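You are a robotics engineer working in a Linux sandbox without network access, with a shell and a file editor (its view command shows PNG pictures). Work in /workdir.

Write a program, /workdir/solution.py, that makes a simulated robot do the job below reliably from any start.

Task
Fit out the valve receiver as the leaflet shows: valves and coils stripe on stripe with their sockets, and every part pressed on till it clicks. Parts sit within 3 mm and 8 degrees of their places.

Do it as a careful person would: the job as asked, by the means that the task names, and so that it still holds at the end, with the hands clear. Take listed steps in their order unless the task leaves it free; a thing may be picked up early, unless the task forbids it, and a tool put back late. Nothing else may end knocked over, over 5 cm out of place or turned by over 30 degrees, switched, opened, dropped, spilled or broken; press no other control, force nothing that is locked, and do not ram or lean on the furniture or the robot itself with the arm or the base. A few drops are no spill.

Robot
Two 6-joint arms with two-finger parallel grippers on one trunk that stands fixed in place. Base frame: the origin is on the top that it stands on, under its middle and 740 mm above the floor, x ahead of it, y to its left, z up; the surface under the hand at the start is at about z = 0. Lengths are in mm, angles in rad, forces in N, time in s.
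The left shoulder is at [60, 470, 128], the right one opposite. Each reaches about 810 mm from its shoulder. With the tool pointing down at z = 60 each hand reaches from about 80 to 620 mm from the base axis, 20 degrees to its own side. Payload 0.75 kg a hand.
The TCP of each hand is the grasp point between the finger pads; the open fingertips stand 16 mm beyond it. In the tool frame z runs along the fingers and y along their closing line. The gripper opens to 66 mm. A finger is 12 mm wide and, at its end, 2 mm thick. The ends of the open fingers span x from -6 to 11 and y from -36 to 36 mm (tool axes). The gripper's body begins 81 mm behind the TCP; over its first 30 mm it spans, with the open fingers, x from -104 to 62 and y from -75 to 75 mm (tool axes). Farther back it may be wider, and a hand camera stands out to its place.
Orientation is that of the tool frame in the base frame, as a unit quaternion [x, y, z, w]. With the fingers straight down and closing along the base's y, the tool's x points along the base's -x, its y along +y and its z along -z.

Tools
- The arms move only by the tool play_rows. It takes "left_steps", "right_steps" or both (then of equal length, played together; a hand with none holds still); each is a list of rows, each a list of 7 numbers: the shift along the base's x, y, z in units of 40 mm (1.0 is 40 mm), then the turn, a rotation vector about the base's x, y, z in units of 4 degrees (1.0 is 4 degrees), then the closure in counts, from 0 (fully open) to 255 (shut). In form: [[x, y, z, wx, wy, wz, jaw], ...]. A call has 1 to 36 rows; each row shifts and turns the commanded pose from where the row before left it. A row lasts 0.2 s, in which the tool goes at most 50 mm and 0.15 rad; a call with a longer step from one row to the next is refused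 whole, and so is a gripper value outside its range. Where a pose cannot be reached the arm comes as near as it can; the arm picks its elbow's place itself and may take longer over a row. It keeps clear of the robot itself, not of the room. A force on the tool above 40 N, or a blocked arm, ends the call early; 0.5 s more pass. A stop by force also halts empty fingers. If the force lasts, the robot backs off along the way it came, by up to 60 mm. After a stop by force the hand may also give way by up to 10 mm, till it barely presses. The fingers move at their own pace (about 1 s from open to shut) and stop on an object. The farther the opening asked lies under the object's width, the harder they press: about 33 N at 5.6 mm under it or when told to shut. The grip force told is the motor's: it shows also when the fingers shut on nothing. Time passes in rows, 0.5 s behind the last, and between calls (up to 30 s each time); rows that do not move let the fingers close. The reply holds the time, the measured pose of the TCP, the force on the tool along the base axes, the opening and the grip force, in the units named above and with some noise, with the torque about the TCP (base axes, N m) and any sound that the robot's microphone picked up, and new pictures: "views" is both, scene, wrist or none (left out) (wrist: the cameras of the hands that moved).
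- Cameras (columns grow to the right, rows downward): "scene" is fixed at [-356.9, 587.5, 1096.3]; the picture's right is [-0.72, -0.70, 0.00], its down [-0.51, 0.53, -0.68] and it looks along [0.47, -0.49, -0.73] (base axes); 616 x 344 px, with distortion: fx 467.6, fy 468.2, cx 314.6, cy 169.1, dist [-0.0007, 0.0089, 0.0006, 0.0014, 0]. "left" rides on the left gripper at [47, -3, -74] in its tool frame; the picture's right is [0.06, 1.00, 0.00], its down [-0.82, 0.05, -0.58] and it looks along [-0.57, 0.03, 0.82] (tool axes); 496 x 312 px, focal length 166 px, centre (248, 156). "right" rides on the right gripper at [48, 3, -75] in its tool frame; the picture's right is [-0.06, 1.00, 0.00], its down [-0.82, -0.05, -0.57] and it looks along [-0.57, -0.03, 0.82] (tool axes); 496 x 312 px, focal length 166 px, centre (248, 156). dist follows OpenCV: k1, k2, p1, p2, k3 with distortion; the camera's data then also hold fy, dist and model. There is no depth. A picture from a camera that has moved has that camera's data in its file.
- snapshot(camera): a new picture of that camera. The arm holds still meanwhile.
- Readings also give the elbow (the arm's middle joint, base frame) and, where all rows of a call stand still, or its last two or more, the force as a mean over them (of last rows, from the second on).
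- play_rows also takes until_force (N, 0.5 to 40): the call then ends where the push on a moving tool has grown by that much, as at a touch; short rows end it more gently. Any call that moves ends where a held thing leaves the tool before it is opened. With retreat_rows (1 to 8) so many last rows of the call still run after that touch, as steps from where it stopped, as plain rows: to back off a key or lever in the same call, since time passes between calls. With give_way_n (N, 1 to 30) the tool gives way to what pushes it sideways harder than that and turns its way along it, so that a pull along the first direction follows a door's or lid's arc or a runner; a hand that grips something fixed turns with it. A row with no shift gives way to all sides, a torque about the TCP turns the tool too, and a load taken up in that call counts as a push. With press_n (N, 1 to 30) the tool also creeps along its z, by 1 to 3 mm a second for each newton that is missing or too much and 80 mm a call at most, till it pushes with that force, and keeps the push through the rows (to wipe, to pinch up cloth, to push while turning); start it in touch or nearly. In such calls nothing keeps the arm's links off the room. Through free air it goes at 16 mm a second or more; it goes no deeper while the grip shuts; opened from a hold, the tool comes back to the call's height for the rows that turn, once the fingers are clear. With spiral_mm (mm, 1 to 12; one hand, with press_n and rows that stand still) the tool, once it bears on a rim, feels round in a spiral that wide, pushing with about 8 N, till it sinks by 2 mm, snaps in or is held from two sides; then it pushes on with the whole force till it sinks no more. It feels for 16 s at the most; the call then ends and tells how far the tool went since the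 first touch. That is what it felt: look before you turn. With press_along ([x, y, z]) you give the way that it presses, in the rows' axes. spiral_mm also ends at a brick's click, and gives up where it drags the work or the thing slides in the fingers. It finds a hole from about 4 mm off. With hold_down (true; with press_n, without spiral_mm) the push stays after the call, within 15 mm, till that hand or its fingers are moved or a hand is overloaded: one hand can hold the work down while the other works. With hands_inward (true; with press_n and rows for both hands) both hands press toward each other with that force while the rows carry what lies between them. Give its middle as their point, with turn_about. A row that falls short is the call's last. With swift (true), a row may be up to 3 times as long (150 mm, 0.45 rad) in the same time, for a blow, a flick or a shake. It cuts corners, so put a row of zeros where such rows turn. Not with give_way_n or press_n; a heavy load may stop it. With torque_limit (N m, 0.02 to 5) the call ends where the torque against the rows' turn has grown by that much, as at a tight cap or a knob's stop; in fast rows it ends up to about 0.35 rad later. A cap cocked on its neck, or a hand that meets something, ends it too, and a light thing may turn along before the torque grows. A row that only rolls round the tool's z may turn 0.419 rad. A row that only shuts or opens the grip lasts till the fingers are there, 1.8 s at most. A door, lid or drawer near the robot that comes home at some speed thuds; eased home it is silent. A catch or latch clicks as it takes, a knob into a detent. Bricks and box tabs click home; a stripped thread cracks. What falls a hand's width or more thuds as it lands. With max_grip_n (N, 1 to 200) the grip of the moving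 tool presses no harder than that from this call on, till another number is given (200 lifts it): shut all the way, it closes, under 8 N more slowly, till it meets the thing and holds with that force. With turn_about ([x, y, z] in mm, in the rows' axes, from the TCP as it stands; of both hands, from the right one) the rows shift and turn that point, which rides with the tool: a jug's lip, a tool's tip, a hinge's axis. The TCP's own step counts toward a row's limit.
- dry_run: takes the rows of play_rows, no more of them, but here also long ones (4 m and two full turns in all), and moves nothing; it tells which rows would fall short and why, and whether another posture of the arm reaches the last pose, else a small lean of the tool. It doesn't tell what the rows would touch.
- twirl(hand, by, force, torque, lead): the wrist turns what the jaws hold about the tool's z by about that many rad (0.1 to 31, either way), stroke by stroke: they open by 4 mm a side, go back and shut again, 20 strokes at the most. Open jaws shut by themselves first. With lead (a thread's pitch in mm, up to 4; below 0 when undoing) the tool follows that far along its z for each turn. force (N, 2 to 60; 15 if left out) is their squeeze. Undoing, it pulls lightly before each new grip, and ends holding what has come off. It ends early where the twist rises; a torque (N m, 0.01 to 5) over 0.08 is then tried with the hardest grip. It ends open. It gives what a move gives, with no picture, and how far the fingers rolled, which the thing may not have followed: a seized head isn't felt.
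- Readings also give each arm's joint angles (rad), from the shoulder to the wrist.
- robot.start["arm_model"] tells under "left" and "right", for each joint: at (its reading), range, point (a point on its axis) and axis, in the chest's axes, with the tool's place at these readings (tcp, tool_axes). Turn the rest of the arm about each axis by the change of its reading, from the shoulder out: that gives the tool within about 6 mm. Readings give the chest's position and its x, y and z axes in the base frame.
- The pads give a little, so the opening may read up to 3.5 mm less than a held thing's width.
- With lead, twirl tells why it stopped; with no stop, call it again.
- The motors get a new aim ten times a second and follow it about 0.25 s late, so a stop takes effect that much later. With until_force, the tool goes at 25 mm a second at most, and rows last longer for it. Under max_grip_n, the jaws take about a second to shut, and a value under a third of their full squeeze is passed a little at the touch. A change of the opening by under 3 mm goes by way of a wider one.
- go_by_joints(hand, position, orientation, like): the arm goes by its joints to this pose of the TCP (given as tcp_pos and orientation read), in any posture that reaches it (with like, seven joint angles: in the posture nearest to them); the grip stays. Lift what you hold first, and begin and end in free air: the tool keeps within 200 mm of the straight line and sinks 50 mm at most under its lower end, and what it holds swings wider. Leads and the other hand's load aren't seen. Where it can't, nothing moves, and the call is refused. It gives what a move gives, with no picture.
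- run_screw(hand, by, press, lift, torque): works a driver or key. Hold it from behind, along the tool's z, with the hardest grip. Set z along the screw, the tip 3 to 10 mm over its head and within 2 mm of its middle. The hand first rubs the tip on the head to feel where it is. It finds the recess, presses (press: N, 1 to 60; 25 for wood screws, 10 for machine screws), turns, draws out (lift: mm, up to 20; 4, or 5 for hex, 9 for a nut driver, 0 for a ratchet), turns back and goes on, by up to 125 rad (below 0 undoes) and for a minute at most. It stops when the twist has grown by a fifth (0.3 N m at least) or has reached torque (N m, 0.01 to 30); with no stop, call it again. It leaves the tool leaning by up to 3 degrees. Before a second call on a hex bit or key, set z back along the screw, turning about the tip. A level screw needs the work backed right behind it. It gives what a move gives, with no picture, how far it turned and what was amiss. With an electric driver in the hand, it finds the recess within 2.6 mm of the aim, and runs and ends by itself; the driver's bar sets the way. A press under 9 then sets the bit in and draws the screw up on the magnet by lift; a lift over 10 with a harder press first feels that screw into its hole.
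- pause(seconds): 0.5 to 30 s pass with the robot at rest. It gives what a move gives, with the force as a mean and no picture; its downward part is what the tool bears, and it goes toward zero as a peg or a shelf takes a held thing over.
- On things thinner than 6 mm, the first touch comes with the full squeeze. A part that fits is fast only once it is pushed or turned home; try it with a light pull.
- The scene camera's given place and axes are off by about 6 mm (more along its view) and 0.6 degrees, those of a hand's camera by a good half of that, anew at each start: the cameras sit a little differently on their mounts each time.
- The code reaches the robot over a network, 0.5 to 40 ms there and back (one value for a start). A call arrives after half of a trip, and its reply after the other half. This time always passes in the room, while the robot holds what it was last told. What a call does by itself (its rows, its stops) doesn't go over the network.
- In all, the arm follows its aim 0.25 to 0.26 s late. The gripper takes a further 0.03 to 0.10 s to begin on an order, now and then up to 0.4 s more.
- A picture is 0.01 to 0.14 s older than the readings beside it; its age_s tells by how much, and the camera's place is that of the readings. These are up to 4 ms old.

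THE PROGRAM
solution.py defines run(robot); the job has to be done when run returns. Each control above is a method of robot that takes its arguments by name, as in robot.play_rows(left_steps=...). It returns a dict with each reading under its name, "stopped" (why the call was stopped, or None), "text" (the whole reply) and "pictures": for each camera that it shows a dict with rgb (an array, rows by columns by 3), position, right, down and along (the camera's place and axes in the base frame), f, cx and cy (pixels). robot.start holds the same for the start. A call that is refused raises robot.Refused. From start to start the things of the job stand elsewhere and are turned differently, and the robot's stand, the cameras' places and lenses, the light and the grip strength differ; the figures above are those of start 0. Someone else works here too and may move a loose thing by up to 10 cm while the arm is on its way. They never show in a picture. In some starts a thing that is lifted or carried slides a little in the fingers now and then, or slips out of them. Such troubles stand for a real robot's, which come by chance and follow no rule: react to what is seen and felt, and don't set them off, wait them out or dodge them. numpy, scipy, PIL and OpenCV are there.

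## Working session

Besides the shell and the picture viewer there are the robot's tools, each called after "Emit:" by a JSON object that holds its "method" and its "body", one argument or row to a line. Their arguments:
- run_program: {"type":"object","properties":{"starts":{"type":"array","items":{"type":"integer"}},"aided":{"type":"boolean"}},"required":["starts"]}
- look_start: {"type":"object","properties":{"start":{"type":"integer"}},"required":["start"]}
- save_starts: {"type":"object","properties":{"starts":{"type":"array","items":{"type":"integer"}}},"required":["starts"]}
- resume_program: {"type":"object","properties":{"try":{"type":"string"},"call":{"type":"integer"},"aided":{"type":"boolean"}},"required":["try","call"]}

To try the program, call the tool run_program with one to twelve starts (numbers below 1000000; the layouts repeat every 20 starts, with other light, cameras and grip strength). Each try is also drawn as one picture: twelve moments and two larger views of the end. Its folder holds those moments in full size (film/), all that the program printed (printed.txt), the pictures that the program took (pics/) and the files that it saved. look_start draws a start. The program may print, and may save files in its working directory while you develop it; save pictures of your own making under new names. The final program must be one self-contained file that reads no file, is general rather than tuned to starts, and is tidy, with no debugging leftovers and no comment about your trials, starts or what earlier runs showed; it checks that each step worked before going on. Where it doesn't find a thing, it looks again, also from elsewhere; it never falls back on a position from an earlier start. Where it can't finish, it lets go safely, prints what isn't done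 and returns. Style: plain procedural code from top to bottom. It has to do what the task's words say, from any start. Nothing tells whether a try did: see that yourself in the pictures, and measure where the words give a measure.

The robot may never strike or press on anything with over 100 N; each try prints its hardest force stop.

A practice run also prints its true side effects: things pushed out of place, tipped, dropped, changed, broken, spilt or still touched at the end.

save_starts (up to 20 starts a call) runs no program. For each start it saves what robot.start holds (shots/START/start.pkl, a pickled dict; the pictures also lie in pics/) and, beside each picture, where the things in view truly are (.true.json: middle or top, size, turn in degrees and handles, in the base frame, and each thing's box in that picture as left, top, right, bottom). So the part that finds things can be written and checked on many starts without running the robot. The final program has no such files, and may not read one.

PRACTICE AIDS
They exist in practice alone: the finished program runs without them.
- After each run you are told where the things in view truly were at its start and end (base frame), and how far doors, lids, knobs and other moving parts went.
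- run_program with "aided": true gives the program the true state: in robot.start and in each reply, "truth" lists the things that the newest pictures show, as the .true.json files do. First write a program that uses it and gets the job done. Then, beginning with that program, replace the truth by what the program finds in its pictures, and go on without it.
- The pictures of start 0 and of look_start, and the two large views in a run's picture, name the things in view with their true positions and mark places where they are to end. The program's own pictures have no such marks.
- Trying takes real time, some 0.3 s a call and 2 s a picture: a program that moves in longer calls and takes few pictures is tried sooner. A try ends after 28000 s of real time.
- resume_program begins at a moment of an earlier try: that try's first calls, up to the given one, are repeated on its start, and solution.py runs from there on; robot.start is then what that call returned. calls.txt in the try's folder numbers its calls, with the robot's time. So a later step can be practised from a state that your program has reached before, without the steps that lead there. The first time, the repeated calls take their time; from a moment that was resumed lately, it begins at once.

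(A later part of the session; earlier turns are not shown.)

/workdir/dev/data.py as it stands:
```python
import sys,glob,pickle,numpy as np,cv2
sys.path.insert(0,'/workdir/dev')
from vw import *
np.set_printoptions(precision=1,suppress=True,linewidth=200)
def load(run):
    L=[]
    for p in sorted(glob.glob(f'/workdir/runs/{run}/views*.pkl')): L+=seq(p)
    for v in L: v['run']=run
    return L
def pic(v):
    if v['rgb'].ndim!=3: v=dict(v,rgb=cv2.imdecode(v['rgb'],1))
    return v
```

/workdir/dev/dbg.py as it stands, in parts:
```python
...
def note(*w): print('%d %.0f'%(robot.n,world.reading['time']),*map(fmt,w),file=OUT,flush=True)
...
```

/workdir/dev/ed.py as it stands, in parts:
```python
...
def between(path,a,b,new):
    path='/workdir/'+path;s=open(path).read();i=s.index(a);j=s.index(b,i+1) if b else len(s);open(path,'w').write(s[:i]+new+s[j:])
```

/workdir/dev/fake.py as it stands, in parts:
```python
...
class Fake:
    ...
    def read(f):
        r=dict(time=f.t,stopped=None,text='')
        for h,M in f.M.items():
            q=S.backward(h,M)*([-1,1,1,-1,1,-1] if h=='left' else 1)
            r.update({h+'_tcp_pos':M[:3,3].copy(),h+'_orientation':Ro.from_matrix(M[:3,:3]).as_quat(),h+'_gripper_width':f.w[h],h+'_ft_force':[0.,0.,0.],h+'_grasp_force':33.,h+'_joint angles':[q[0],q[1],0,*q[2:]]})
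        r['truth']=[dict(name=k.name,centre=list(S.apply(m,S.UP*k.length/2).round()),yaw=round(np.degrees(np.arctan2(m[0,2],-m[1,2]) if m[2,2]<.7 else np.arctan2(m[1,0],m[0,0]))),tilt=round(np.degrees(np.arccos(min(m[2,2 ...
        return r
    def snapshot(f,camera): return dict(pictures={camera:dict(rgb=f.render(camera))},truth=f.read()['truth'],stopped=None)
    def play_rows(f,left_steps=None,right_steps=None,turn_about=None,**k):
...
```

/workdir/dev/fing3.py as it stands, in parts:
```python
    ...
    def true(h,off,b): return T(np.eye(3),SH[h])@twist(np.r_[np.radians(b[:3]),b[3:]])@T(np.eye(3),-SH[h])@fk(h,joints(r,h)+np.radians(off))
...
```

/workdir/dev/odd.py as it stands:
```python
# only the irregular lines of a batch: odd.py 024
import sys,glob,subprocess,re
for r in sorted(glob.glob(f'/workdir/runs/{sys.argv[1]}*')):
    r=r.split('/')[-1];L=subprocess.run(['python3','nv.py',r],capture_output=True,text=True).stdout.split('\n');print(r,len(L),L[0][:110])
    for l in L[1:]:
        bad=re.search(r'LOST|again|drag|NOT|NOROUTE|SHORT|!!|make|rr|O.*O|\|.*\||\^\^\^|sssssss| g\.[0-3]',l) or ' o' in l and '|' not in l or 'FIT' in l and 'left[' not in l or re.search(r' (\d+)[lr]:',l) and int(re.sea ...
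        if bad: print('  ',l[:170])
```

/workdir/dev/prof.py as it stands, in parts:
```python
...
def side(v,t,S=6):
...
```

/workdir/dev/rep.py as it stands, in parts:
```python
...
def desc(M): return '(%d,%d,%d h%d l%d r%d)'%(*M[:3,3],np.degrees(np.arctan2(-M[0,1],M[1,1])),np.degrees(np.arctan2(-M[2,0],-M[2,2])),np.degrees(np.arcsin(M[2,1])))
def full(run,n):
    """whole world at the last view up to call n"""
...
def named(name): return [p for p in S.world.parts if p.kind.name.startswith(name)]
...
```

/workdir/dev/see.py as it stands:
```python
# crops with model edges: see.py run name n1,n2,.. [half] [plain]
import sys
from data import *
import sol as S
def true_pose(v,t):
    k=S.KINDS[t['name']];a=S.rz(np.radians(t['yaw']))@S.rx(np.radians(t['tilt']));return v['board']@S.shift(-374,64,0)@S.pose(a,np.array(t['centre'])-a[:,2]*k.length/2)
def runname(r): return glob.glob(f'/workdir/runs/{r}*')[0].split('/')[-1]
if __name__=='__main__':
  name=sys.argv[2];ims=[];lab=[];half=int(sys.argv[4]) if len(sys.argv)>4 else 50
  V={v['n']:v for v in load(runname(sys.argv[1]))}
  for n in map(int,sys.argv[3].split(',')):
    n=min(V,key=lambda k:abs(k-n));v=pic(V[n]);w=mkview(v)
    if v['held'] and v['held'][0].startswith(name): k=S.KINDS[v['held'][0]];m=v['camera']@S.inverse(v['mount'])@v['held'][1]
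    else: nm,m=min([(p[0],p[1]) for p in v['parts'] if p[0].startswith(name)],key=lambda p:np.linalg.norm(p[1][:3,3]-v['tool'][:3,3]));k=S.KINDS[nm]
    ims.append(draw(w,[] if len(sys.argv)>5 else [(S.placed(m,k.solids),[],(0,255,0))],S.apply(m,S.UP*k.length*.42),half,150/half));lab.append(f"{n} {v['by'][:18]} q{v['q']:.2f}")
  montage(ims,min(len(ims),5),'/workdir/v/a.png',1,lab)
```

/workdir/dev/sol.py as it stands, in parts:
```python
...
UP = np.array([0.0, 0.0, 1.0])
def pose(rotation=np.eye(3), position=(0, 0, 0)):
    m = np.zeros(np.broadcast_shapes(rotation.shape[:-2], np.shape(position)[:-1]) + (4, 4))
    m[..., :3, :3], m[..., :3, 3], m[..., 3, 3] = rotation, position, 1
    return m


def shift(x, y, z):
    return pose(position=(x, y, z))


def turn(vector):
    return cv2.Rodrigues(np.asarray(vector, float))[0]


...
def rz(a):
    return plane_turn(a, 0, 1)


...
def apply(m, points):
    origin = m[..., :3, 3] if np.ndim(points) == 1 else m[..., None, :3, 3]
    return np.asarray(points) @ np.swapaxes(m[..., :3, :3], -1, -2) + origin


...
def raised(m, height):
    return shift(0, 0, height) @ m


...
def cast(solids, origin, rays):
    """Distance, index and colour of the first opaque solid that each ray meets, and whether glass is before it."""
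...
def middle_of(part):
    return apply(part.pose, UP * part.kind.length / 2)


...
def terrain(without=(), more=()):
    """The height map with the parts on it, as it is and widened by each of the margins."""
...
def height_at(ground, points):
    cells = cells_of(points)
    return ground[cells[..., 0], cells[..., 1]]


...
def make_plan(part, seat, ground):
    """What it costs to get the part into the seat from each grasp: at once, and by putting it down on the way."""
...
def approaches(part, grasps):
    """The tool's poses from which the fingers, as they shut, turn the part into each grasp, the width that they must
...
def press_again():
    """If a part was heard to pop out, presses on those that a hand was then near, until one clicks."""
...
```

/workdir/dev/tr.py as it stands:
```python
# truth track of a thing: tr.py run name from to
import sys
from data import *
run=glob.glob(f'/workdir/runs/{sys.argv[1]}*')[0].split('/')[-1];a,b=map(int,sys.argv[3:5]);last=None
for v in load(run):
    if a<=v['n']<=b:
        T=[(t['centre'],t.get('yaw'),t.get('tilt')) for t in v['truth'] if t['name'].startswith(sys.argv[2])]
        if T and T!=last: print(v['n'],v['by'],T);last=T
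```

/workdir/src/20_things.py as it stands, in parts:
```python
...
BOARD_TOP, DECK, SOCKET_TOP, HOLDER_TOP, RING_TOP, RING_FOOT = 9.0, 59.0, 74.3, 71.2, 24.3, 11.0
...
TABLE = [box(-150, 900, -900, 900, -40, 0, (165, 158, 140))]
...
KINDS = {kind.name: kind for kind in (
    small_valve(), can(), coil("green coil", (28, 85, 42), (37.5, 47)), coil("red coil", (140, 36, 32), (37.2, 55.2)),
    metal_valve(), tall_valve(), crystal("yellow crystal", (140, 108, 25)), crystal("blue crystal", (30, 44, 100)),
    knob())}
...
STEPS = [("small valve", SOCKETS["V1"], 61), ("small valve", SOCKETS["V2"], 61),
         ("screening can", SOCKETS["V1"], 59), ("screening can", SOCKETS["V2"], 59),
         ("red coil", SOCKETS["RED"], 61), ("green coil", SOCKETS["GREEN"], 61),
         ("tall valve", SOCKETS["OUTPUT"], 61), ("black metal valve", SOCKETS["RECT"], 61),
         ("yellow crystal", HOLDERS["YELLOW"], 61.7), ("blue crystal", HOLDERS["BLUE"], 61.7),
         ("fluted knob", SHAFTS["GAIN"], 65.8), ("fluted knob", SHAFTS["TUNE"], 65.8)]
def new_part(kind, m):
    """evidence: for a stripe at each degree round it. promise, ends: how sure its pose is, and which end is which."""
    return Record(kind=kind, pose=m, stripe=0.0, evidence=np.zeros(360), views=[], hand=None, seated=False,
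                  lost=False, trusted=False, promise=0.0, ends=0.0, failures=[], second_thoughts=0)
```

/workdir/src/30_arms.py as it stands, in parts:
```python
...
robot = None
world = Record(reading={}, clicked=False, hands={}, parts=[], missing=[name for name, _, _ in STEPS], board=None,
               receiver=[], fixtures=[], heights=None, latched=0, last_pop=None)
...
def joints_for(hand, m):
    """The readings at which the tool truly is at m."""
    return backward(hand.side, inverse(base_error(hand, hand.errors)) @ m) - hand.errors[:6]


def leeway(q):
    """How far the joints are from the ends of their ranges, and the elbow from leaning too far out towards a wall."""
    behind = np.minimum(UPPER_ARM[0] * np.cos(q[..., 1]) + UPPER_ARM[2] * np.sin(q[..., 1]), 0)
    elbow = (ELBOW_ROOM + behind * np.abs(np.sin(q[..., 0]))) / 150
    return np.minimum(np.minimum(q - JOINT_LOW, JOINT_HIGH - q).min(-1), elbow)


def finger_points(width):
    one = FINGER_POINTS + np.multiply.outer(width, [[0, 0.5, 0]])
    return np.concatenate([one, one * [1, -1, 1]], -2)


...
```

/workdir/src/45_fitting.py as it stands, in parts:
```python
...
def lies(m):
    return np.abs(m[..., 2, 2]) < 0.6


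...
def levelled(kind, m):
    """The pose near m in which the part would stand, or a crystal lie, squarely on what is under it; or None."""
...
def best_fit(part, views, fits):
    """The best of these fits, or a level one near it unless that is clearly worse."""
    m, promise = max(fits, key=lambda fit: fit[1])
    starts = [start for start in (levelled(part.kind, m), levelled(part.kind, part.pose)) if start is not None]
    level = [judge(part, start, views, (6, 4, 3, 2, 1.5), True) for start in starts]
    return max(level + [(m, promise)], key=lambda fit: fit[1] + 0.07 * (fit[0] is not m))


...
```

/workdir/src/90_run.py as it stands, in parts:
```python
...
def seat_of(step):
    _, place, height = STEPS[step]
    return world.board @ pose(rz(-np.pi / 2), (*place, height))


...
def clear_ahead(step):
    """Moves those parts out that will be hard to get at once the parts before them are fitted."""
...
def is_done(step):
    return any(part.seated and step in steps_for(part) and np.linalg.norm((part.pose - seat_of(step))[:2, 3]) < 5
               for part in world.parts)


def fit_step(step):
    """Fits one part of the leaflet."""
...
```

View /workdir/v/a.png

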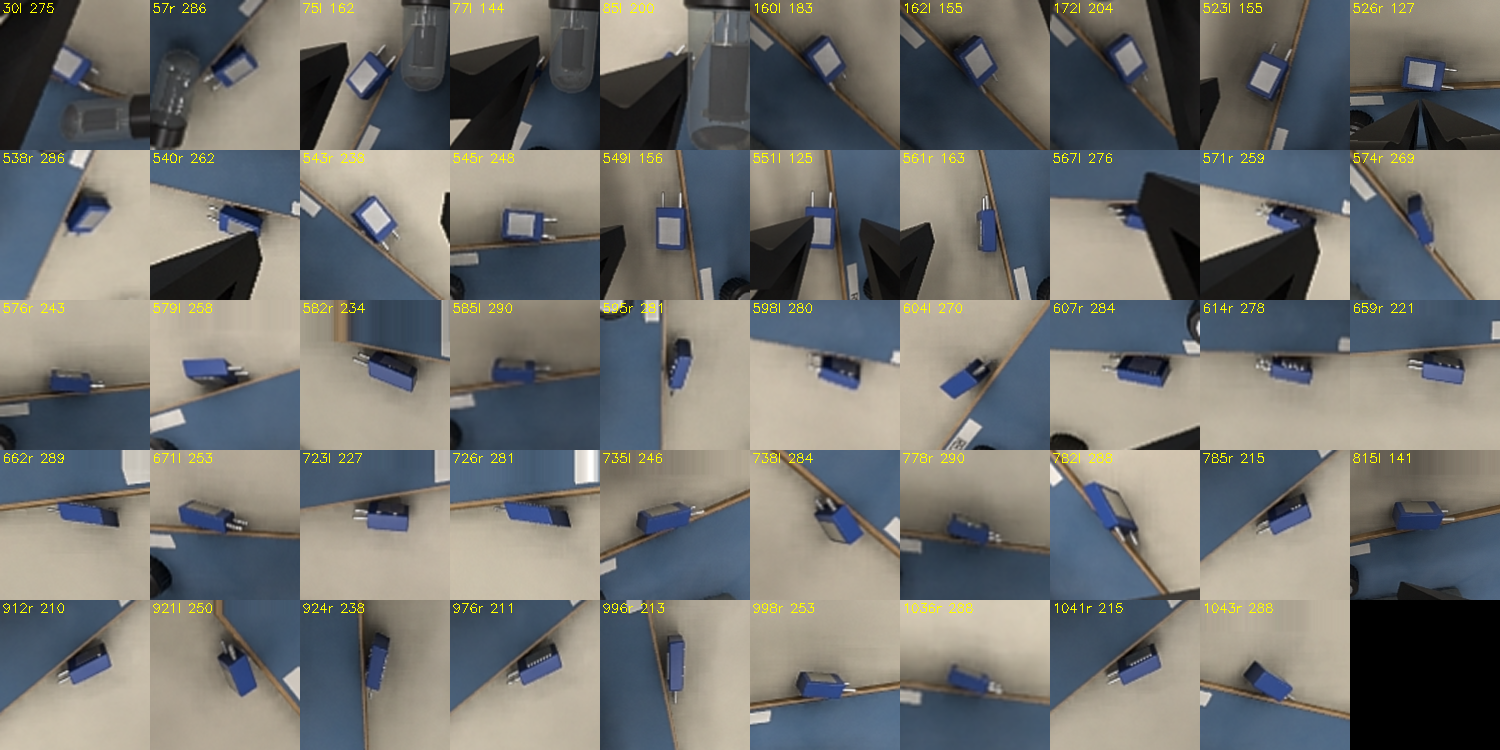

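```bash
cd /workdir/dev; ls; cat build.py; grep -n "note(" ../src/*.py | head -50; cat exp_resume.py 2>/dev/null | head -40; cat ed.py; cat nd.py | head -20
```

```text
__pycache__
aid.py
aided.py
all_find.sh
ba.py
ba2.py
ba3.py
base.py
build.py
cal.py
crops.py
data.py
dbg.py
ed.py
eng.py
errm.py
exp1.py
exp2.py
exp3.py
exp_surv.py
exp_wedge.py
fake.py
final.py
fing.py
fing2.py
fing3.py
fix.py
fric.py
fric2.py
ims.pkl
kin0.py
lay.py
logger.py
mk_stripe.py
mktrue.py
mont.py
nd.py
nv.py
odd.py
prof.py
rect0.py
rep.py
resp.py
resp2.py
see.py
sol.py
stiff.py
surv.py
t_ahead.py
t_cal.py
t_cry.py
t_cry2.py
t_dims.py
t_find.py
t_find2.py
t_grip.py
t_hand.py
t_k.py
t_k2.py
t_leaf.py
t_lost.py
t_maps.py
t_mat.py
t_mc.py
t_meet.py
t_moved.py
t_out.py
t_plan.py
t_pole.py
t_red.py
t_rich.py
t_ring.py
t_same.py
t_scene.py
t_see.py
t_stripe.py
t_stripe2.py
t_surv.py
t_swing.py
t_tall.py
t_trav.py
t_why.py
tab.py
tab2.py
top.py
tr.py
tr2.py
true.pkl
unw.py
up.py
vw.py
import glob,sys
s=''.join(open(f).read() for f in sorted(glob.glob('/workdir/src/*.py')))
open('/workdir/dev/sol.py','w').write(s)
if len(sys.argv)>1: s='import os\nos.environ["OPENBLAS_NUM_THREADS"]="1"\n'+s+'\n\n'+open(sys.argv[1]).read()
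open('/workdir/solution.py','w').write(s.rstrip()+'\n')
../src/40_cameras.py:226:            note("BOARD SLID", view.quality, fit[0], difference(fit[1], expected)[3:])
../src/45_fitting.py:154:    note("promise", promise)
../src/45_fitting.py:205:    note("share", share, fits[0][1])
../src/50_travel.py:103:    note("no route", margin, len(starts), len(ends), list(up[0]), list(goal))
../src/50_travel.py:139:        note("short", tool(hand), m)
../src/57_finding.py:157:        note("picked", [(p.kind.name, middle_of(p), p.promise, p.ends) for p in found])
../src/57_finding.py:185:        note("LOST", part.kind.name, place)
../src/58_room.py:86:            note("meet", hand.side, quality, m)
../src/70_handling.py:8:def note(*words):
../src/70_handling.py:23:        note("swoop", off[3:], np.degrees(off[:3]), hand.idle)
../src/70_handling.py:42:        note("lower", offset(hand, goal)[3:], push(hand))
../src/70_handling.py:79:        note("rub", offset(hand, aim)[3:], np.degrees(offset(hand, aim)[:3]), push(hand))
../src/70_handling.py:90:        note("push", offset(hand, start)[3:], np.degrees(offset(hand, start)[:3]), push(hand))
../src/70_handling.py:110:        note("opened", offset(hand, aim)[3:], world.clicked)
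../src/70_handling.py:115:            note("shifted", offset(hand, aim)[3:])
../src/70_handling.py:129:        note("lift", offset(hand, start)[3:], push(hand))
../src/70_handling.py:162:    note("seen", change[3:], np.degrees(change[:3]), "stripe", part.evidence.max(), np.degrees(part.stripe), part.ends)
../src/70_handling.py:192:    note("grip", view.quality, opening(hand), hand.grip[:3, 3], hand.grip[:3, 2], "stripe", hand.held.evidence.max(), np.degrees(hand.held.stripe))
../src/70_handling.py:205:    note("pick", "open", width, "pose", part.pose[:3, 3], part.pose[:3, 2])
../src/70_handling.py:215:    note("shut", opening(hand), "expected", choice.width)
../src/70_handling.py:229:    note("line up", aim, free)
../src/70_handling.py:245:            note("down", offset(hand, aim)[3:], np.degrees(offset(hand, aim)[:3]), push(hand))
../src/70_handling.py:288:    note("way out", width, difference(away, tool(hand))[3:])
../src/70_handling.py:291:    note("left", difference(part.pose, seated)[3:], np.degrees(difference(part.pose, seated)[:3]))
../src/70_handling.py:363:            note("again", part.kind.name, sunk, world.latched)
../src/70_handling.py:376:    note("drag", ways[room.argmax()], touch and touch[1])
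../src/90_run.py:26:        note("target", target.cost, target.fits, target.pose[:3, 3], target.pose[:3, 2])
../src/90_run.py:43:    note("choice", part.kind.name, choice.cost, hand.side, part.pose @ choice.approach, apply(choice.grasp, PAD)[2])
../src/90_run.py:78:        note("early", len(urgent), len(blocked))
../src/90_run.py:97:                    note("make room")
../src/90_run.py:141:            note("STEP", step, STEPS[step][0])
def sub(path,old,new):
    path='/workdir/'+path;s=open(path).read();assert s.count(old)==1,(path,old,s.count(old));open(path,'w').write(s.replace(old,new))
def between(path,a,b,new):
    path='/workdir/'+path;s=open(path).read();i=s.index(a);j=s.index(b,i+1) if b else len(s);open(path,'w').write(s[:i]+new+s[j:])
# detailed notes merged with replies. usage: nd.py run from to [r]
import sys,glob,numpy as np
from nv import lines
from vw import seq
run=sys.argv[1];a,b=map(int,sys.argv[2:4]);R={r[0]:r for r in seq(glob.glob(f'/workdir/runs/{run}*/replies.pkl')[0])} if len(sys.argv)>4 else {}
L=lines(run)
for n in range(a,b+1):
    if n in R and R[n][1]=='play_rows':
        _,_,by,k,r=R[n];h='left' if 'left_steps' in k else 'right';rows=k[h+'_steps']
        print(' ',n,by,len(rows),np.round(rows[:,:3].sum(0)*40,1),'->',np.array(r[h+'_tcp_pos']),'F',np.array(r[h+'_ft_force']),'w',r[h+'_gripper_width'],'g',r[h+'_grasp_force'])
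    for m,t,s in L:
        if int(m)==n and not(R and s[:5] in('lower','promi')): print(n,s[:170])
```

```bash
cd /workdir/dev; python3 nv.py 023_start69 | grep -i -A3 "blue" | cut -c1-260 | head -20; python3 tr.py 023_start69 blue 0 900 | head -30; grep -h -A0 "blue crystal" ../shots/9/pics/000_scene.true.json | head -3; python3 - <<'E'
import json,glob
for s in range(20):
    for f in glob.glob(f'/workdir/shots/{s}/pics/*.true.json'):
        d=json.load(open(f));T=d if isinstance(d,list) else d.get('things',d)
        for t in T:
            if 'crystal' in t['name'] and (abs(t['tilt']-90)>3 or t['foot_top_z'][1]-t['foot_top_z'][0]>12) and 'scene' in f: print(s,t['name'],t['centre'],t['yaw'],t['tilt'],t['foot_top_z'])
E
```

```text
525 blue cr 65l: NOROUTE5,0,13
526 blue cr 68r:
526 blue cr 71l:
526 blue cr 74r:sll
531 drag [-27.7 16.0 0.0] -6.76
533 LOST blue crystal [184.8 55.7 6.0] P545(0.85)
545 blue cr 19l:
545 blue cr 25l:
545 blue cr 30r: . . o27ssl shut-0^^ g |557 FIT4 g sslll!pO . left[0.7 0.0 0.1] #10
570 fluted  1l: . . o62ssl shut-2^ g |582 FIT0 g slllllp!pO . left[0.6 -0.7 -0.5] #11
597 fluted  1r: . . o62ssl shut-3^ g |609 FIT2 g sllllp!pO . left[1.3 -0.2 -1.5]
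3 meet_receiver/<genexpr> [([203.0, 30.0, 10.0], -14.0, 90), ([374.0, -64.0, 13.0], -90.0, 0)]
13 look_over/survey [([203.0, 30.0, 10.0], -14.0, 90)]
19 look_over/survey [([203.0, 30.0, 10.0], -14.0, 90), ([374.0, -64.0, 13.0], -90.0, 0)]
28 look_over/survey [([203.0, 30.0, 10.0], -14.0, 90)]
30 look_over/survey [([203.0, 30.0, 10.0], -14.0, 90), ([374.0, -64.0, 13.0], -90.0, 0)]
38 look_over/survey [([203.0, 30.0, 10.0], -14.0, 90)]
40 look_over/survey [([203.0, 30.0, 10.0], -14.0, 90), ([374.0, -64.0, 13.0], -90.0, 0)]
44 look_over/survey [([203.0, 30.0, 10.0], -14.0, 90)]
46 look_over/survey [([203.0, 30.0, 10.0], -14.0, 90), ([374.0, -64.0, 13.0], -90.0, 0)]
51 look_over/look_closer [([203.0, 30.0, 10.0], -14.0, 90)]
53 look_over/look_closer [([203.0, 30.0, 10.0], -14.0, 90), ([374.0, -64.0, 13.0], -90.0, 0)]
55 look_over/look_closer [([203.0, 30.0, 10.0], -14.0, 90)]
57 look_over/look_closer [([203.0, 30.0, 10.0], -14.0, 90), ([374.0, -64.0, 13.0], -90.0, 0)]
112 leave_seated/press_home [([203.0, 30.0, 10.0], -13.0, 90), ([374.0, -64.0, 13.0], -90.0, 0)]
181 still_there/move_part [([203.0, 30.0, 10.0], -13.0, 90)]
192 check_grip/press_home [([203.0, 30.0, 10.0], -13.0, 90), ([374.0, -64.0, 13.0], -90.0, 0)]
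289 leave_seated/press_home [([203.0, 30.0, 9.0], -13.0, 90), ([374.0, -64.0, 13.0], -90.0, 0)]
306 touch_top/press_again [([203.0, 30.0, 9.0], -12.0, 90), ([374.0, -64.0, 13.0], -90.0, 0)]
422 still_there/move_part [([203.0, 30.0, 9.0], -12.0, 90)]
424 still_there/pick_up [([203.0, 30.0, 9.0], -12.0, 90), ([374.0, -64.0, 13.0], -90.0, 0)]
431 check_grip/pick_up [([203.0, 30.0, 9.0], -12.0, 90)]
434 check_grip/put_down [([203.0, 30.0, 9.0], -12.0, 90), ([374.0, -64.0, 13.0], -90.0, 0)]
525 leave_seated/press_home [([202.0, 30.0, 9.0], -12.0, 90), ([374.0, -64.0, 13.0], -90.0, 0)]
535 look_over/survey [([198.0, 31.0, 5.0], -10.0, 90), ([374.0, -64.0, 13.0], -90.0, 0)]
557 check_grip/pick_up [([201.0, 43.0, 85.0], -10.0, 93), ([374.0, -64.0, 13.0], -90.0, 0)]
559 check_grip/press_home [([310.0, -23.0, 109.0], 90.0, 3), ([374.0, -64.0, 13.0], -90.0, 0)]
570 leave_seated/press_home [([312.0, -24.0, 81.0], 90.0, 0), ([374.0, -64.0, 13.0], -90.0, 0)]
{"time_s": 0.0, "things": [{"name": "small valve", "centre": [221.0, 74.0, 24.0], "size": [30.0, 30.0, 82.0], "yaw": 25.0, "tilt": 91, "foot_top_z": [8.0, 40.0], "box": [301, 225, 321, 256]}, {"name": "small valve", "centre": [523.0, -78.0, 24.0], "size": [30.0, 30.0, 82.0], "yaw": 40.0, "tilt": 92, "foot_top_z": [7.0, 40.0], "box": [263, 137, 277, 159]}, {"name": "tall valve", "centre": [500.0, -347.0, 30.0], "size": [42.0, 45.0, 112.0], "yaw": -119.0, "tilt": 84, "foot_top_z": [3.0, 56.0], "box": [324, 100, 359, 117]}, {"name": "black metal valve", "centre": [187.0, -257.0, 42.0], "size": [32.0, 32.0, 84.0], "yaw": -52.0, "tilt": 0, "foot_top_z": [0.0, 84.0], "box": [404, 152, 419, 181]}, {"name": "red coil", "centre": [308.0, -331.0, 25.0], "size": [33.0, 33.0, 80.0], "yaw": -174.0, "tilt": 89, "foot_top_z": [7.0, 42.0], "box":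 [377, 131, 398, 152]}, {"name": "green coil", "centre": [402.0, -262.0, 25.0], "size": [33.0, 33.0, 80.0], "yaw": -27.0, "tilt": 89, "foot_top_z": [7.0, 42.0], "box": [335, 127, 363, 142]}, {"name": "blue crystal", "centre": [203.0, 30.0, 10.0], "size": [21.0, 10.0, 39.0], "yaw": -14.0, "tilt": 90, "foot_top_z": [0.0, 19.0], "box": [322, 229, 340, 244]}, {"name": "yellow crystal", "centre": [174.0, -93.0, 5.0], "size": [21.0, 10.0, 39.0], "yaw": -22.0, "tilt": 90, "foot_top_z": [0.0, 10.0], "box": [366, 209, 384, 221]}, {"name": "screening can", "centre": [612.0, 182.0, 47.0], "size": [42.0, 42.0, 93.0], "yaw": 8.0, "tilt": 0, "foot_top_z": [0.0, 93.0], "box": [154, 155, 177, 188]}, {"name": "fluted knob", "centre": [110.0, 133.0, 11.0], "size": [30.0, 30.0, 21.0], "yaw": 99.0, "tilt": 0, "foot_top_z": [0.0, 21.0], "box": [324, 283, 338, 301]}, {"name": "screening can", "centre": [508.0, 7.0, 56.0], "size": [42.0, 42.0, 93.0], "yaw": -62.0, "tilt": 0, "foot_top_z": [9.0, 102.0], "box": [239, 140, 258, 171]}, {"name": "fluted knob", "centre": [247.0, -37.0, 20.0], "size": [30.0, 30.0, 21.0], "yaw": -14.0, "tilt": 0, "foot_top_z": [9.0, 30.0], "box": [329, 201, 342, 216]}, {"name": "receiver chassis", "centre": [374.0, -64.0, 65.0], "size": [290.0, 176.0, 112.0], "yaw": -90.0, "tilt": 0, "foot_top_z": [9.0, 121.0], "box": [247, 110, 369, 229]}, {"name": "blue work board", "centre": [374.0, -64.0, 13.0], "size": [580.0, 320.0, 25.0], "yaw": -90.0, "tilt": 0, "foot_top_z": [0.0, 25.0], "box": [212, 112, 421, 293]}, {"name": "receiver leaflet", "centre": [661.0, -69.0, 133.0], "size": [420.0, 193.0, 265.0], "yaw": -90.0, "tilt": 0, "foot_top_z": [0.0, 265.0], "box": [136, 21, 310, 173]}, {"name": "orange t-shirt", "centre": [278.0, 398.0, 51.0], "corners": [[162.0, 332.0, 21.0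], [307.0, 282.0, 27.0], [396.0, 409.0, 41.0], [264.0, 525.0, 5.0]], "top_z": 150.0, "own_corners": [[279.0, 484.0, 1.0], [250.0, 446.0, 2.0], [187.0, 320.0, 1.0], [207.0, 464.0, 1.0]], "lies_open": 0.11, "neck": [241.0, 344.0, 77.0], "box": [94, 259, 238, 347]}]}
7 blue crystal [352.0, -397.0, 8.0] -3.0 69 [-4.0, 20.0]
9 blue crystal [203.0, 30.0, 10.0] -14.0 90 [0.0, 19.0]
19 blue crystal [210.0, -349.0, 13.0] -127.0 107 [0.0, 25.0]
```

```bash
cd /workdir/dev; python3 build.py dbg.py; python3 nd.py 023_start69 522 560 | cut -c1-200 | head -60; cat t_why.py | head -40
```

```text
522 opened [1.1 0.7 0.2] True
525 promise 0.00
525 left [0.0 0.0 0.0] [0.0 0.0 0.0]
525 STEP 9 blue crystal
525 choice blue crystal 65.26 left (174,33,16 h-119 l-38 r4) 31.39
525 no route 5 0 13 [1.47 0.27 1.82 -1.52 1.44 2.07] [0.07 -0.34 1.82 -0.02 1.67 -0.11]
526 choice blue crystal 67.79 right (173,41,16 h-132 l-38 r4) 24.39
526 choice blue crystal 71.26 left (174,33,16 h-119 l-38 r4) 31.39
526 choice blue crystal 73.79 right (173,41,16 h-132 l-38 r4) 24.39
529 swoop [1.8 0.8 7.2] [0.2 0.1 0.1] 2.20
530 lower [2.8 -0.1 21.2] 2.70
531 lower [3.4 -1.3 20.8] 12.60
531 drag [-27.7 16.0 0.0] -6.76
533 LOST blue crystal [184.8 55.7 6.0]
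545 picked [[blue crystal [178.6 56.2 5.4] 0.85 0.65]]
545 choice blue crystal 19.07 left (170,32,15 h-114 l-39 r0) 31.39
545 choice blue crystal 25.07 left (170,32,15 h-114 l-39 r0) 31.39
545 choice blue crystal 30.40 right (175,40,16 h-100 l-29 r0) 23.80
547 promise 0.76
547 seen [-0.3 0.1 -1.0] [-1.2 -0.1 0.5] stripe 0.00 0.00 0.65
549 promise 0.77
549 seen [0.0 0.0 0.0] [-0.0 0.0 -0.2] stripe 0.00 0.00 0.65
549 pick open 27.00 pose [182.0 75.3 4.8] [-0.18 -0.98 0.00]
550 swoop [0.1 4.2 12.5] [0.6 -0.3 0.0] 2.50
551 swoop [-0.9 -0.3 4.4] [0.1 0.2 0.1] 3.10
552 lower [-0.8 -0.2 0.3] -1.40
553 shut 19.70 expected 20
554 lift [-0.8 -4.7 3.0] -7.80
555 lift [1.1 2.9 14.9] -6.60
557    true held [0.0 0.7 0.7] -10.00 93
557 share 0.75 0.75
557 grip 0.41 19.60 [25.3 0.2 27.1] [-0.88 -0.01 -0.47] stripe 0.00 0.00
557 target 3.85 True [292.4 0.5 61.7] [0.00 0.00 1.00]
559    true held [-0.5 -0.3 -0.6] 90.00 3
559 share 0.64 0.64
559 grip 0.35 19.60 [25.3 0.5 27.1] [-0.88 -0.02 -0.47] stripe 0.00 0.00
559 line up (280,0,96 h0 l62 r-1) True
560 swoop [-1.5 0.7 8.4] [-0.1 0.1 0.5] 2.00
# t_why.py run n name : which constraint bars each grasp on bare terrain
from rep import *
w=full(sys.argv[1],int(sys.argv[2]));part=named(sys.argv[3])[int(sys.argv[4]) if len(sys.argv)>4 else 0];kind=part.kind
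gr=S.terrain(w.parts);g=S.grasp_set(kind);middles=S.pose(position=np.outer(g.height,S.UP));out=[]
def clear(layer,P): return (P[...,2]-S.height_at(gr,P)[...,layer]).min(-1)
for skew in (0,-14,14,-27,27):
    poses=middles@S.pose(S.turn(part.pose[2,:3]*np.radians(skew)))@S.inverse(middles)@g.poses;P=part.pose@poses
    for h in w.hands.values():
        for i in range(24):
            if g.cost[i,0]>=1000: continue
            for j in range(P.shape[1]):
                m=P[i,j]
                if abs(m[2,1])>0.55 or m[2,2]>-0.1: continue
                q=S.joints_for(h,m);a=S.joints_for(h,S.raised(m,38));lw=min(S.leeway(q),S.leeway(a))
                if lw<-0.15: continue
                m2=S.raised(m,0.45*kind.bite);F=S.apply(m2,S.finger_points(g.width[j]+7));B=S.apply(m2,S.BODY_POINTS)
                f=(F[:,2]-S.TIP_NEED-S.height_at(gr,F)[:,0]).min();b=[clear(l,B) for l in (0,1,2)];fa=clear(6,S.forearm_points(h,q))-50
                out.append((min(f+3,b[2]-7,fa,lw*100),h.side[0],skew,desc(m),g.slant[j],g.height[j],'lw %.2f j%d'%(lw,np.minimum(q-S.JOINT_LOW,S.JOINT_HIGH-q).argmin()),'f %.1f'%f,'b',np.round(b),'fa %.0f'%fa,B[(B[:,2]-S.height_at(gr,B)[:,2]).argmin()].round()))
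for o in sorted(out,key=lambda o:-o[0])[:14]: print('%.1f'%o[0],*o[1:])
```

```bash
cd /workdir/dev; cat > t_lean.py <<'E'
from rep import *
w=full('023_start69',525);part=named('blue')[0];kind=part.kind
print(part.pose.round(2),S.middle_of(part),np.degrees(np.arcsin(part.pose[2,0])))
gr=S.terrain([part]);plan=S.make_plan(part,S.seat_of(9),gr);g=plan.grasps;hands=list(w.hands.values())
onward=g.cost+np.minimum(plan.by_resting,plan.fitting)
print('fitting flat_on',plan.fitting[:,0].min(),plan.fitting[:,12].min(),'narrow',plan.fitting[:,6].min())
out=[]
import itertools
for (roll,skew),(poses,width,cost) in zip(itertools.product(S.ROLLS,S.SKEWS),S.approaches(part,g)):
    P=part.pose@poses
    for hi,h in enumerate(hands):
        for i in (0,6,12,18):
            for j in range(P.shape[1]):
                m=P[i,j]
                if abs(m[2,1])>0.6 or m[2,2]>-0.1: continue
                q=S.joints_for(h,m);a=S.joints_for(h,S.raised(m,38));lw=min(S.leeway(q),S.leeway(a))
                if lw<0.02: continue
                F=S.apply(m,S.finger_points(width[i,j]+7));B=S.apply(m,S.BODY_POINTS)
                f=(F[:,2]-S.TIP_NEED-S.height_at(gr,F)[:,0]);b=(B[:,2]-S.height_at(gr,B)[:,2]).min()-7
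                if b>-4: out.append((f.min()-0.1*cost,h.side[0],roll,skew,i,desc(m),g.height[j],'f %.1f %.1f'%(f[:len(f)//2].min(),f[len(f)//2:].min()),'b %.0f'%b,'on %.0f'%onward[hi,i,j],'c %.0f'%cost))
for o in sorted(out,key=lambda o:-o[0])[:25]: print('%.1f'%o[0],*o[1:])
E
python3 t_lean.py 2>&1 | head -40
```

```text
[[  1.   -0.1  -0.3 190. ]
 [ -0.3   0.   -1.   74.4]
 [  0.1   1.   -0.    6.2]
 [  0.    0.    0.    1. ]] [184.8  55.7   6. ] 4.150498378068013
fitting flat_on 7.007599851135341 7.007599851135341 narrow 1.1231887295063738
-1.0 l -9 -36 6 (175,37,22 h38 l45 r4) 31 f 5.1 1.8 b 20 on 18 c 27
-1.0 r -9 -36 6 (175,37,22 h38 l45 r4) 31 f 5.1 1.8 b 20 on 18 c 27
-1.4 l 9 -14 6 (176,42,23 h60 l28 r-13) 31 f -0.0 1.9 b 45 on 18 c 14
-1.4 r 9 -14 6 (176,42,23 h60 l28 r-13) 31 f -0.0 1.9 b 45 on 18 c 14
-1.4 l 9 -14 6 (178,45,22 h60 l19 r-13) 31 f -0.0 1.0 b 58 on 18 c 14
-1.4 r 9 -14 6 (178,45,22 h60 l19 r-13) 31 f -0.0 1.0 b 58 on 21 c 14
-1.5 l 16 0 18 (179,55,22 h-105 l3 r20) 18 f 1.4 0.3 b 64 on 15 c 18
-1.5 l 16 0 18 (180,57,23 h-105 l11 r20) 18 f 1.4 0.3 b 59 on 16 c 18
-1.5 l 16 0 18 (180,59,23 h-105 l19 r20) 18 f 1.4 0.3 b 48 on 17 c 18
-1.6 l 16 0 18 (178,49,22 h-105 l3 r20) 24 f 1.4 0.2 b 63 on 15 c 18
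-1.6 l 16 0 18 (178,51,23 h-105 l11 r20) 24 f 1.4 0.2 b 59 on 16 c 18
-1.6 l 16 0 18 (178,53,23 h-105 l19 r20) 24 f 1.4 0.2 b 48 on 17 c 18
-1.6 r 16 0 6 (178,54,24 h74 l28 r-20) 18 f 0.2 1.4 b 43 on 20 c 18
-1.6 r 16 0 6 (179,57,23 h74 l19 r-20) 18 f 0.2 1.4 b 53 on 22 c 18
-1.6 r 16 0 6 (180,59,22 h74 l10 r-20) 18 f 0.2 1.4 b 60 on 22 c 18
-1.6 l 16 0 18 (176,42,22 h-105 l3 r20) 31 f 1.3 0.2 b 63 on 15 c 18
-1.6 r 16 0 18 (176,42,22 h-105 l3 r20) 31 f 1.3 0.2 b 63 on 18 c 18
-1.6 l 16 0 18 (176,44,23 h-105 l11 r20) 31 f 1.3 0.2 b 59 on 16 c 18
-1.6 l 16 0 18 (176,47,23 h-105 l19 r20) 31 f 1.3 0.2 b 53 on 17 c 18
-1.6 l 9 -14 18 (175,39,20 h-119 l-16 r13) 31 f 0.4 -0.3 b 63 on 11 c 14
-1.6 r 9 -14 18 (175,39,20 h-119 l-16 r13) 31 f 0.4 -0.3 b 63 on 11 c 14
-1.7 r 16 0 6 (177,48,24 h74 l28 r-20) 24 f 0.1 1.3 b 43 on 19 c 18
-1.7 r 16 0 6 (178,51,23 h74 l19 r-20) 24 f 0.1 1.3 b 53 on 22 c 18
-1.7 r 16 0 6 (179,53,22 h74 l10 r-20) 24 f 0.1 1.3 b 60 on 22 c 18
-1.7 r 16 0 6 (182,64,21 h74 l-9 r-20) 18 f 0.1 1.3 b 54 on 25 c 18
```

```bash
cd /workdir/dev; for r in 021 022 023 024 025 026 030; do python3 odd.py $r | grep -B1 -E "LOST|SLIP|thud|drop" | grep -v "^--" | cut -c1-170; done | head -70; cat ../runs/0[23]*/notes.txt | grep '!!' | awk '{$1="";$2="";print}' | sort | uniq -c | sort -rn | head
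```

```text
   447 yellow  22r: .49 .46 o58ssl shut+21
   459 LOST yellow crystal [502.6 -321.6 13.9] P470(0.56) P475(0.61)
   475 LOST yellow crystal [503.2 -319.2 10.9] P486(0.55) P492(0.85)
   534 blue cr 5r: . . o52sll shut-0^ g |545 FIT5 g slllrrr!pO . left[0.0 0.0 -0.3] #10
   589 LOST fluted knob [290.7 185.4 19.5] P601(0.87)
   49 small v 11r: . . o60ssl shut-2^
   62 LOST small valve [228.5 -146.7 0.6] P76(0.57) P81(0.57)
   81 small v 17r: .50 .50 o60
   88 LOST small valve [231.0 -149.3 20.8] P102(0.60) P107(0.54) P113(0.55)
   423 tall va 10r: . . o66sll shut+2^ !!stopped in row 2 (right hand): the held thing l
   437 LOST tall valve [356.7 -258.5 56.0] P449(0.42) P459(0.34) P464(0.34) P469(0.34) P503(0.40) P514(0.39) P525(0.41) P535(0.35) P569(0.40) P579(0.42) P590(0.38) P601(0
   669 LOST black metal valve [284.7 -327.1 23.6] P680(0.84)
   101 small v 52r: . . o53ss shut-1^ g |112 lay30 g slll down
   351 LOST green coil [394.4 -270.6 23.4] P363(0.72)
   386 LOST green coil [360.8 -323.9 51.0] P398(0.79)
   526 yellow  9r: . . o40ssl shut-1^ g.41 |537 FIT5 g NOTFREE g |541 lay16 g sll down
   572 LOST blue crystal [198.3 23.2 6.5] P585(0.82)
   585 LOST blue crystal [197.3 23.2 9.3] P598(0.81)
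   321 red coi 22r: .40 . o62ssssll shut-1^^ g |337 ring19 !!stopped in row 10 (right hand): the held thing 
   341 LOST red coil [192.9 229.8 12.9] P355(0.30) P360(0.31) P366(0.31) P371(0.31) P406(0.27) P411(0.77)
   225 red coi 18r: . . o65ssll shut-1^^^^^^^^^^ g |251 ring19 g sllll down
   263 LOST red coil [383.2 -348.0 51.0] P275(0.94)
   347 red coi 10r: . . o65ssl shut-0^ g |358 FIT12 g g |361 ring18 g slllll down
   407 LOST green coil [340.8 -355.7 23.6] P418(0.84)
   470 tall va 35r: . . o60sll shut+1^ g.39 |481 ring20 g NOTFREE g |484 ring1011ll
   490 LOST tall valve [185.9 -333.4 12.4] P501(0.83)
   560 black m 4r: . . o65ssl shut-0^ g |571 FIT4 g slll!l !!None popO!O . left[3.6 -2.1 -3.5] #8
   653 LOST fluted knob [95.3 132.0 10.5] P666(0.91)
022_start51 32  P49(0.91 0.89 0.78 0.77 0.77 0.74 0.71 0.74 0.85 0.80 0.87 0.57) P55(0.61) #early
   167 LOST small valve [472.2 -315.1 52.0] P178(0.90)
   564 LOST fluted knob [104.3 7.7 10.5] P577(0.87)
   142 drag [32.0 0.0 0.0] -2.90
   144 LOST small valve [561.8 -86.0 11.6] P157(0.68)ssll
   163 drag [-8.3 -30.9 0.0] -0.75
   165 LOST small valve [568.5 -86.6 13.8] P179(0.75)
   179 LOST small valve [568.2 -118.2 13.7] P191(0.81)slll
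   197 drag [32.0 0.0 0.0] -1.20
   199 LOST small valve [568.6 -118.0 13.4] P212(0.78)slll
   218 drag [-16.0 27.7 0.0] -0.82
   220 LOST small valve [570.0 -118.3 13.8] P233(0.82) #2
   420 black m 5r: . . o65ssl shut-0^ g |431 FIT3 g slllrrpppppOpp!pO . left[-0.6 0.1 0.1] #8
   580 LOST small valve [571.0 -103.3 13.2] P592(0.80)ssll
   598 drag [32.0 0.0 0.0] -1.53
   600 LOST small valve [571.9 -103.2 13.1] P613(0.76)sllll
   620 drag [32.0 0.0 0.0] -0.96
   622 LOST small valve [573.3 -102.1 13.6] P636(0.82)
   636 LOST small valve [562.2 -99.8 13.5] P648(0.81)ssslll
   145 small v 59r: . . o47ssl shut+0^ g |157 lay28 g sll down
   333 LOST green coil [488.0 -326.0 51.0] P344(0.65)
   246 red coi 52r: . . o66sll shut+2^ g.27 |258 ring21 g.30 sslllll down
   272 LOST red coil [363.2 -318.0 51.0] P283(0.76) P289(0.78)
   460 black m 27r: . . o60s
   470 LOST black metal valve [524.9 -292.2 18.7] P481(0.80) P487(0.76)
   425 yellow  4r: . . o38sll shut-1^ g |436 FIT4 g slllrrp!pO .42 left[-0.8 0.6 0.1] #9
   451 LOST blue crystal [505.5 -17.1 12.6] P466(0.75)
   466 drag [-0.0 -32.0 0.0] None
   466 LOST blue crystal [504.4 -17.4 14.6] P479(0.73)
   479 drag [-0.0 -32.0 0.0] None
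   479 LOST blue crystal [504.6 -17.2 13.9] P492(0.73)
   492 drag [-0.0 -32.0 0.0] None
   492 LOST blue crystal [505.0 -17.6 13.8] P504(0.74)
   504 drag [-0.0 -32.0 0.0] None
   504 LOST blue crystal [504.4 -17.2 14.3] P517(0.79) #10
   574 drag [-0.0 -32.0 0.0] None
   574 LOST blue crystal [505.1 -17.5 13.8] P587(0.75)
   587 drag [-0.0 -32.0 0.0] None
   587 LOST blue crystal [504.5 -17.3 14.3] P600(0.75)
   600 drag [-0.0 -32.0 0.0] None
   600 LOST blue crystal [504.9 -17.6 13.8] P613(0.69)
   613 drag [-0.0 -32.0 0.0] None
    496   !! play_rows None snap
     12   !! play_rows None pop
      2   !! play_rows stopped in row 2 (right hand): the held thing left the tool; the commanded pose is now the measured one None
      1   !! play_rows stopped in row 22 (right hand): the arm was blocked (upper arm on something outside); the commanded pose is now the measured one None
      1   !! play_rows stopped in row 10 (right hand): the held thing left the tool; the commanded pose is now the measured one thud, thud
```

```bash
cd /workdir/dev; cat > resume.py <<'E'
# stub for resumed tries: rebuilds robot.start, takes the steps in DONE as fitted and does only those in ONLY
_map2=map_room
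def map_room(*a):
    world.parts=[p for p in world.parts if not p.seated]
    for step in DONE:
        p=new_part(KINDS[STEPS[step][0]],seat_of(step));p.seated=True;world.parts.append(p)
    world.latched=len(DONE);world.missing=[STEPS[k][0] for k in range(12) if k not in DONE]
    _map2(*a)
def fit_out():
    for step in 2*ONLY:
        if not is_done(step): note('STEP',step,STEPS[step][0]);clear_ahead(step);fit_step(step);press_again()
_run2=run
class Again:
    def __init__(s,r):
        s.r=r;s.Refused=r.Refused
        a=r.play_rows(left_steps=[[0,0,1,0,0,0,0]]*2+[[0]*7]*4,right_steps=[[0]*7]*6)
        s.start={**r.start,**a,'pictures':{c:r.snapshot(camera=c)['pictures'][c] for c in('scene','left','right')}}
    def __getattr__(s,n): return getattr(s.r,n)
def run(r): _run2(Again(r))
E
cat > res.sh <<'E'
#!/bin/bash
# res.sh "DONE list" "ONLY list" [extra python]
cd /workdir; (cat dev/dbg.py; echo "DONE=$1;ONLY=$2;LIMIT=${4:-260}"; cat dev/resume.py; echo "$3") > /tmp/res.py; python3 dev/build.py /tmp/res.py
E
chmod +x res.sh; sed -n 470,520p ../runs/032_start309/calls.txt | awk '{printf "%s%s ", $1, ($4=="snapshot"?"S":"")}'; echo; ls ../runs/032_start309/pics | grep png | sort -n | awk -F_ '$1>500 && $1<565' | tr '\n' ' '; cat t_cry.py | head -30
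```

```text
470 471 472 473 474S 475 476 477S 478 479 480S 481 482 483 484 485 486 487 488S 489 490 491S 492 493S 494 495 496S 497 498S 499 500 501S 502 503S 504 505 506 507 508 509 510 511 512 513S 514 515 516 517S 518 519S 520 
502_right.png 506_right.png 520_right.png 523_left.png 526_right.png 535_left.png 538_right.png 540_right.png 543_right.png 545_right.png 549_left.png 551_left.png 561_right.png from rep import *
for run in runs('017'):
  for v in load(run):
    if v['held'] and 'crystal' in v['held'][0] and v['by'].startswith('check_grip') and v['n']<900:
        hand,view=restore(v);F=S.frame_of(view,True);e0=error(v,hand.held.kind,F@hand.grip)
        if e0 is None or v['width']<10: continue
        g,s=S.fit_grip(hand,hand.grip,view);e=error(v,hand.held.kind,F@g);R=F[:3,:3]
        print(run[-2:],v['n'],v['by'][11:15],'q%.2f'%v['q'],'prior',e0[0]@R,'fit',e[0]@R,'tilt true %d prior %.0f fit %.0f'%(e[1],e0[2],e[2]),'s%.2f'%s,'slant %d'%np.degrees(np.arctan2(g[0,2],-g[2,2])))
```

```bash
cd /workdir; cat > /tmp/e.py <<'E'
import sys;sys.path.insert(0,'/workdir/dev')
from ed import *
between('src/45_fitting.py','def levelled(','def best_fit(','''def levelled(kind, m):
    """The pose near m in which the part would stand, or a crystal lie, squarely on what is under it; or None."""
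    upright = np.abs(m[2, :3]).argmax()
    axis, middle = m[:3, upright], apply(m, UP * kind.length / 2)
    under = 500 - cast(world.receiver + TABLE, np.r_[middle[:2], 500], -UP[None])[0][0]
    sunk = bool(kind.stripe) and min(abs(under - RING_TOP), abs(under - SOCKET_TOP)) < 0.3
    height = under + (kind.widest / 2, kind.lying, kind.length / 2 - sunk * (RING_TOP - RING_FOOT))[upright]
    if abs(axis[2]) < 0.95 or abs(middle[2] - height) > 8 or lies(m) and kind.turn_step < 90:
        return None
    rotation = turn(np.cross(axis, UP) * np.sign(axis[2])) @ m[:3, :3]
    return pose(rotation, (*middle[:2], height)) @ shift(0, 0, -kind.length / 2)


def rolled(kind, m):
    """Poses near m in which a lying crystal would be on its edge, or lean on a step to either side."""
    if kind.turn_step < 90 or not lies(m):
        return []
    flat = m @ pose(rz(np.arctan(-m[2, 0] / (m[2, 1] + 1e-9))))
    poses = flat @ pose(rz(np.radians([-33, 0, 33, 90])))
    return [raised(other, -apply(other, kind.points)[:, 2].min()) for other in poses]


''')
E
grep -n "def best_fit" -A 22 src/45_fitting.py | head -5; cat dev/data.py | head -50; cat dev/all_find.sh; cat dev/t_find.py | head -40
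```

```text
110:def best_fit(part, views, fits):
111-    """The best of these fits, or a level one near it unless that is clearly worse."""
112-    m, promise = max(fits, key=lambda fit: fit[1])
113-    starts = [start for start in (levelled(part.kind, m), levelled(part.kind, part.pose)) if start is not None]
114-    level = [judge(part, start, views, (6, 4, 3, 2, 1.5), True) for start in starts]
import sys,glob,pickle,numpy as np,cv2
sys.path.insert(0,'/workdir/dev')
from vw import *
np.set_printoptions(precision=1,suppress=True,linewidth=200)
def load(run):
    L=[]
    for p in sorted(glob.glob(f'/workdir/runs/{run}/views*.pkl')): L+=seq(p)
    for v in L: v['run']=run
    return L
def pic(v):
    if v['rgb'].ndim!=3: v=dict(v,rgb=cv2.imdecode(v['rgb'],1))
    return v
cd /workdir; python3 dev/build.py dev/exp_surv.py
(python3 dev/t_find.py 20 21 22 23 24 25 26 27 28 29 & python3 dev/t_find.py 30 31 32 33 34 35 36 37 38 39; wait); python3 dev/t_find2.py
# t_find.py run name a b x y [half]
from rep import *
import time
run=runname(sys.argv[1]);name=sys.argv[2];a,b,x,y=map(int,sys.argv[3:7]);V=[v for v in load(run) if a<=v['n']<=b];h=int(sys.argv[7]) if len(sys.argv)>7 else 150
views=[restore(v,True)[1] for v in V];S.map_room([]);S.world.parts=[p for p in S.world.parts if p.kind.name!=name or p.seated]
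t=time.time();F=S.pick_out([name],views,S.floor_between(np.array([x-h,y-h]),np.array([x+h,y+h])))
for p in F: print(len(views),'views %.0fs'%(time.time()-t),S.apply(TRUE(V[0]),S.middle_of(p)),p.pose[:3,2].round(2).tolist(),'promise %.2f'%p.promise,'ends %.2f'%p.ends)
if F:
    p=F[0];montage([draw(w,[(S.placed(p.pose,p.kind.solids),[],(0,255,0))],S.middle_of(p),60,2.5) for w in p.views],5,'/workdir/v/a.png')
```

```bash
cd /workdir; dev/res.sh "list(range(9))" "[9]" "" 110; python3 -c "import ast;ast.parse(open('solution.py').read())"
```

```text
(no output)
```

Emit:
{"method": "resume_program", "body": {
  "try": "032_start309",
  "call": 513,
  "aided": true
}}

```text
start 309: the program ran to its end; ended at 1281 s after 115 calls; force stops 0; side effects: none; picture: runs/033_start309/film.png
truly, at the start (base frame, mm): small valve middle [221.0, 74.0, 24.0], turned 25.0 degrees; small valve middle [523.0, -78.0, 24.0], turned 40.0 degrees; tall valve middle [500.0, -347.0, 30.0], turned -119.0 degrees; black metal valve middle [187.0, -257.0, 42.0], turned -52.0 degrees; red coil middle [308.0, -331.0, 25.0], turned -174.0 degrees; green coil middle [402.0, -262.0, 25.0], turned -27.0 degrees; blue crystal middle [203.0, 30.0, 10.0], turned -14.0 degrees; yellow crystal middle [174.0, -93.0, 5.0], turned -22.0 degrees; screening can middle [612.0, 182.0, 47.0], turned 8.0 degrees; fluted knob middle [110.0, 133.0, 11.0], turned 99.0 degrees; screening can middle [508.0, 7.0, 56.0], turned -62.0 degrees; fluted knob middle [247.0, -37.0, 20.0], turned -14.0 degrees; receiver chassis middle [374.0, -64.0, 65.0], turned -90.0 degrees; blue work board middle [374.0, -64.0, 13.0], turned -90.0 degrees; orange t-shirt middle [278.0, 398.0, 51.0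], its own corners (two of the hem, then the upper outer ends) [[279.0, 484.0, 1.0], [250.0, 446.0, 2.0], [187.0, 320.0, 1.0], [207.0, 464.0, 1.0]], the middle of its top edge [241.0, 344.0, 77.0], 11% lying open; receiver leaflet middle [661.0, -69.0, 133.0], turned -90.0 degrees
truly, at the end (base frame, mm): tall valve middle [372.0, -50.0, 117.0], turned -89.0 degrees; black metal valve middle [366.0, -120.0, 103.0], turned -91.0 degrees; red coil middle [432.0, -12.0, 101.0], turned -88.0 degrees; green coil middle [374.0, 20.0, 101.0], turned -89.0 degrees; blue crystal middle [205.0, 30.0, 10.0], turned 78.0 degrees; yellow crystal middle [312.0, -80.0, 81.0], turned 90.0 degrees; screening can middle [432.0, 52.0, 106.0], turned 23.0 degrees; fluted knob middle [110.0, 133.0, 11.0], turned 99.0 degrees; screening can middle [432.0, -76.0, 106.0], turned -92.0 degrees; fluted knob middle [247.0, -37.0, 20.0], turned -14.0 degrees; orange t-shirt middle [278.0, 398.0, 51.0], its own corners (two of the hem, then the upper outer ends) [[279.0, 484.0, 1.0], [250.0, 446.0, 2.0], [187.0, 320.0, 1.0], [207.0, 464.0, 1.0]], the middle of its top edge [241.0, 344.0, 77.0], 11% lying open; green t-shirt middle [329.0, -518.0, 42.0], its own corners (two of the hem, then the upper outer ends) [[293.0, -397.0, 2.0], [195.0, -551.0, 11.0], [266.0, -576.0, 11.0], [343.0, -464.0, 1.0]], the middle of its top edge [277.0, -623.0, 8.0], 12% lying open; grey caddy middle [319.0, 688.0, 21.0], turned -90.0 degrees; folded blue t-shirt middle [582.0, 387.0, 29.0], turned -89.0 degrees; folded blue t-shirt middle [588.0, 394.0, 10.0], turned -91.0 degrees; receiver leaflet middle [661.0, -69.0, 133.0], turned -90.0 degrees
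rld.reading.get('truth') or [];v.n=robot.n;k=hand.held
  File "solution.py", line 825, in look
    picture = take_reply(robot.snapshot(camera=hand.side))["pictures"][hand.side]
                         ~~~~~~~~~~~~~~^^^^^^^^^^^^^^^^^^
  File "solution.py", line 2440, in f
    if s.n>LIMIT: raise RuntimeError('call limit')
                  ^^^^^^^^^^^^^^^^^^^^^^^^^^^^^^^^
RuntimeError: call limit

real 240 cpu 83 calls 111 views 46 seated 9
```

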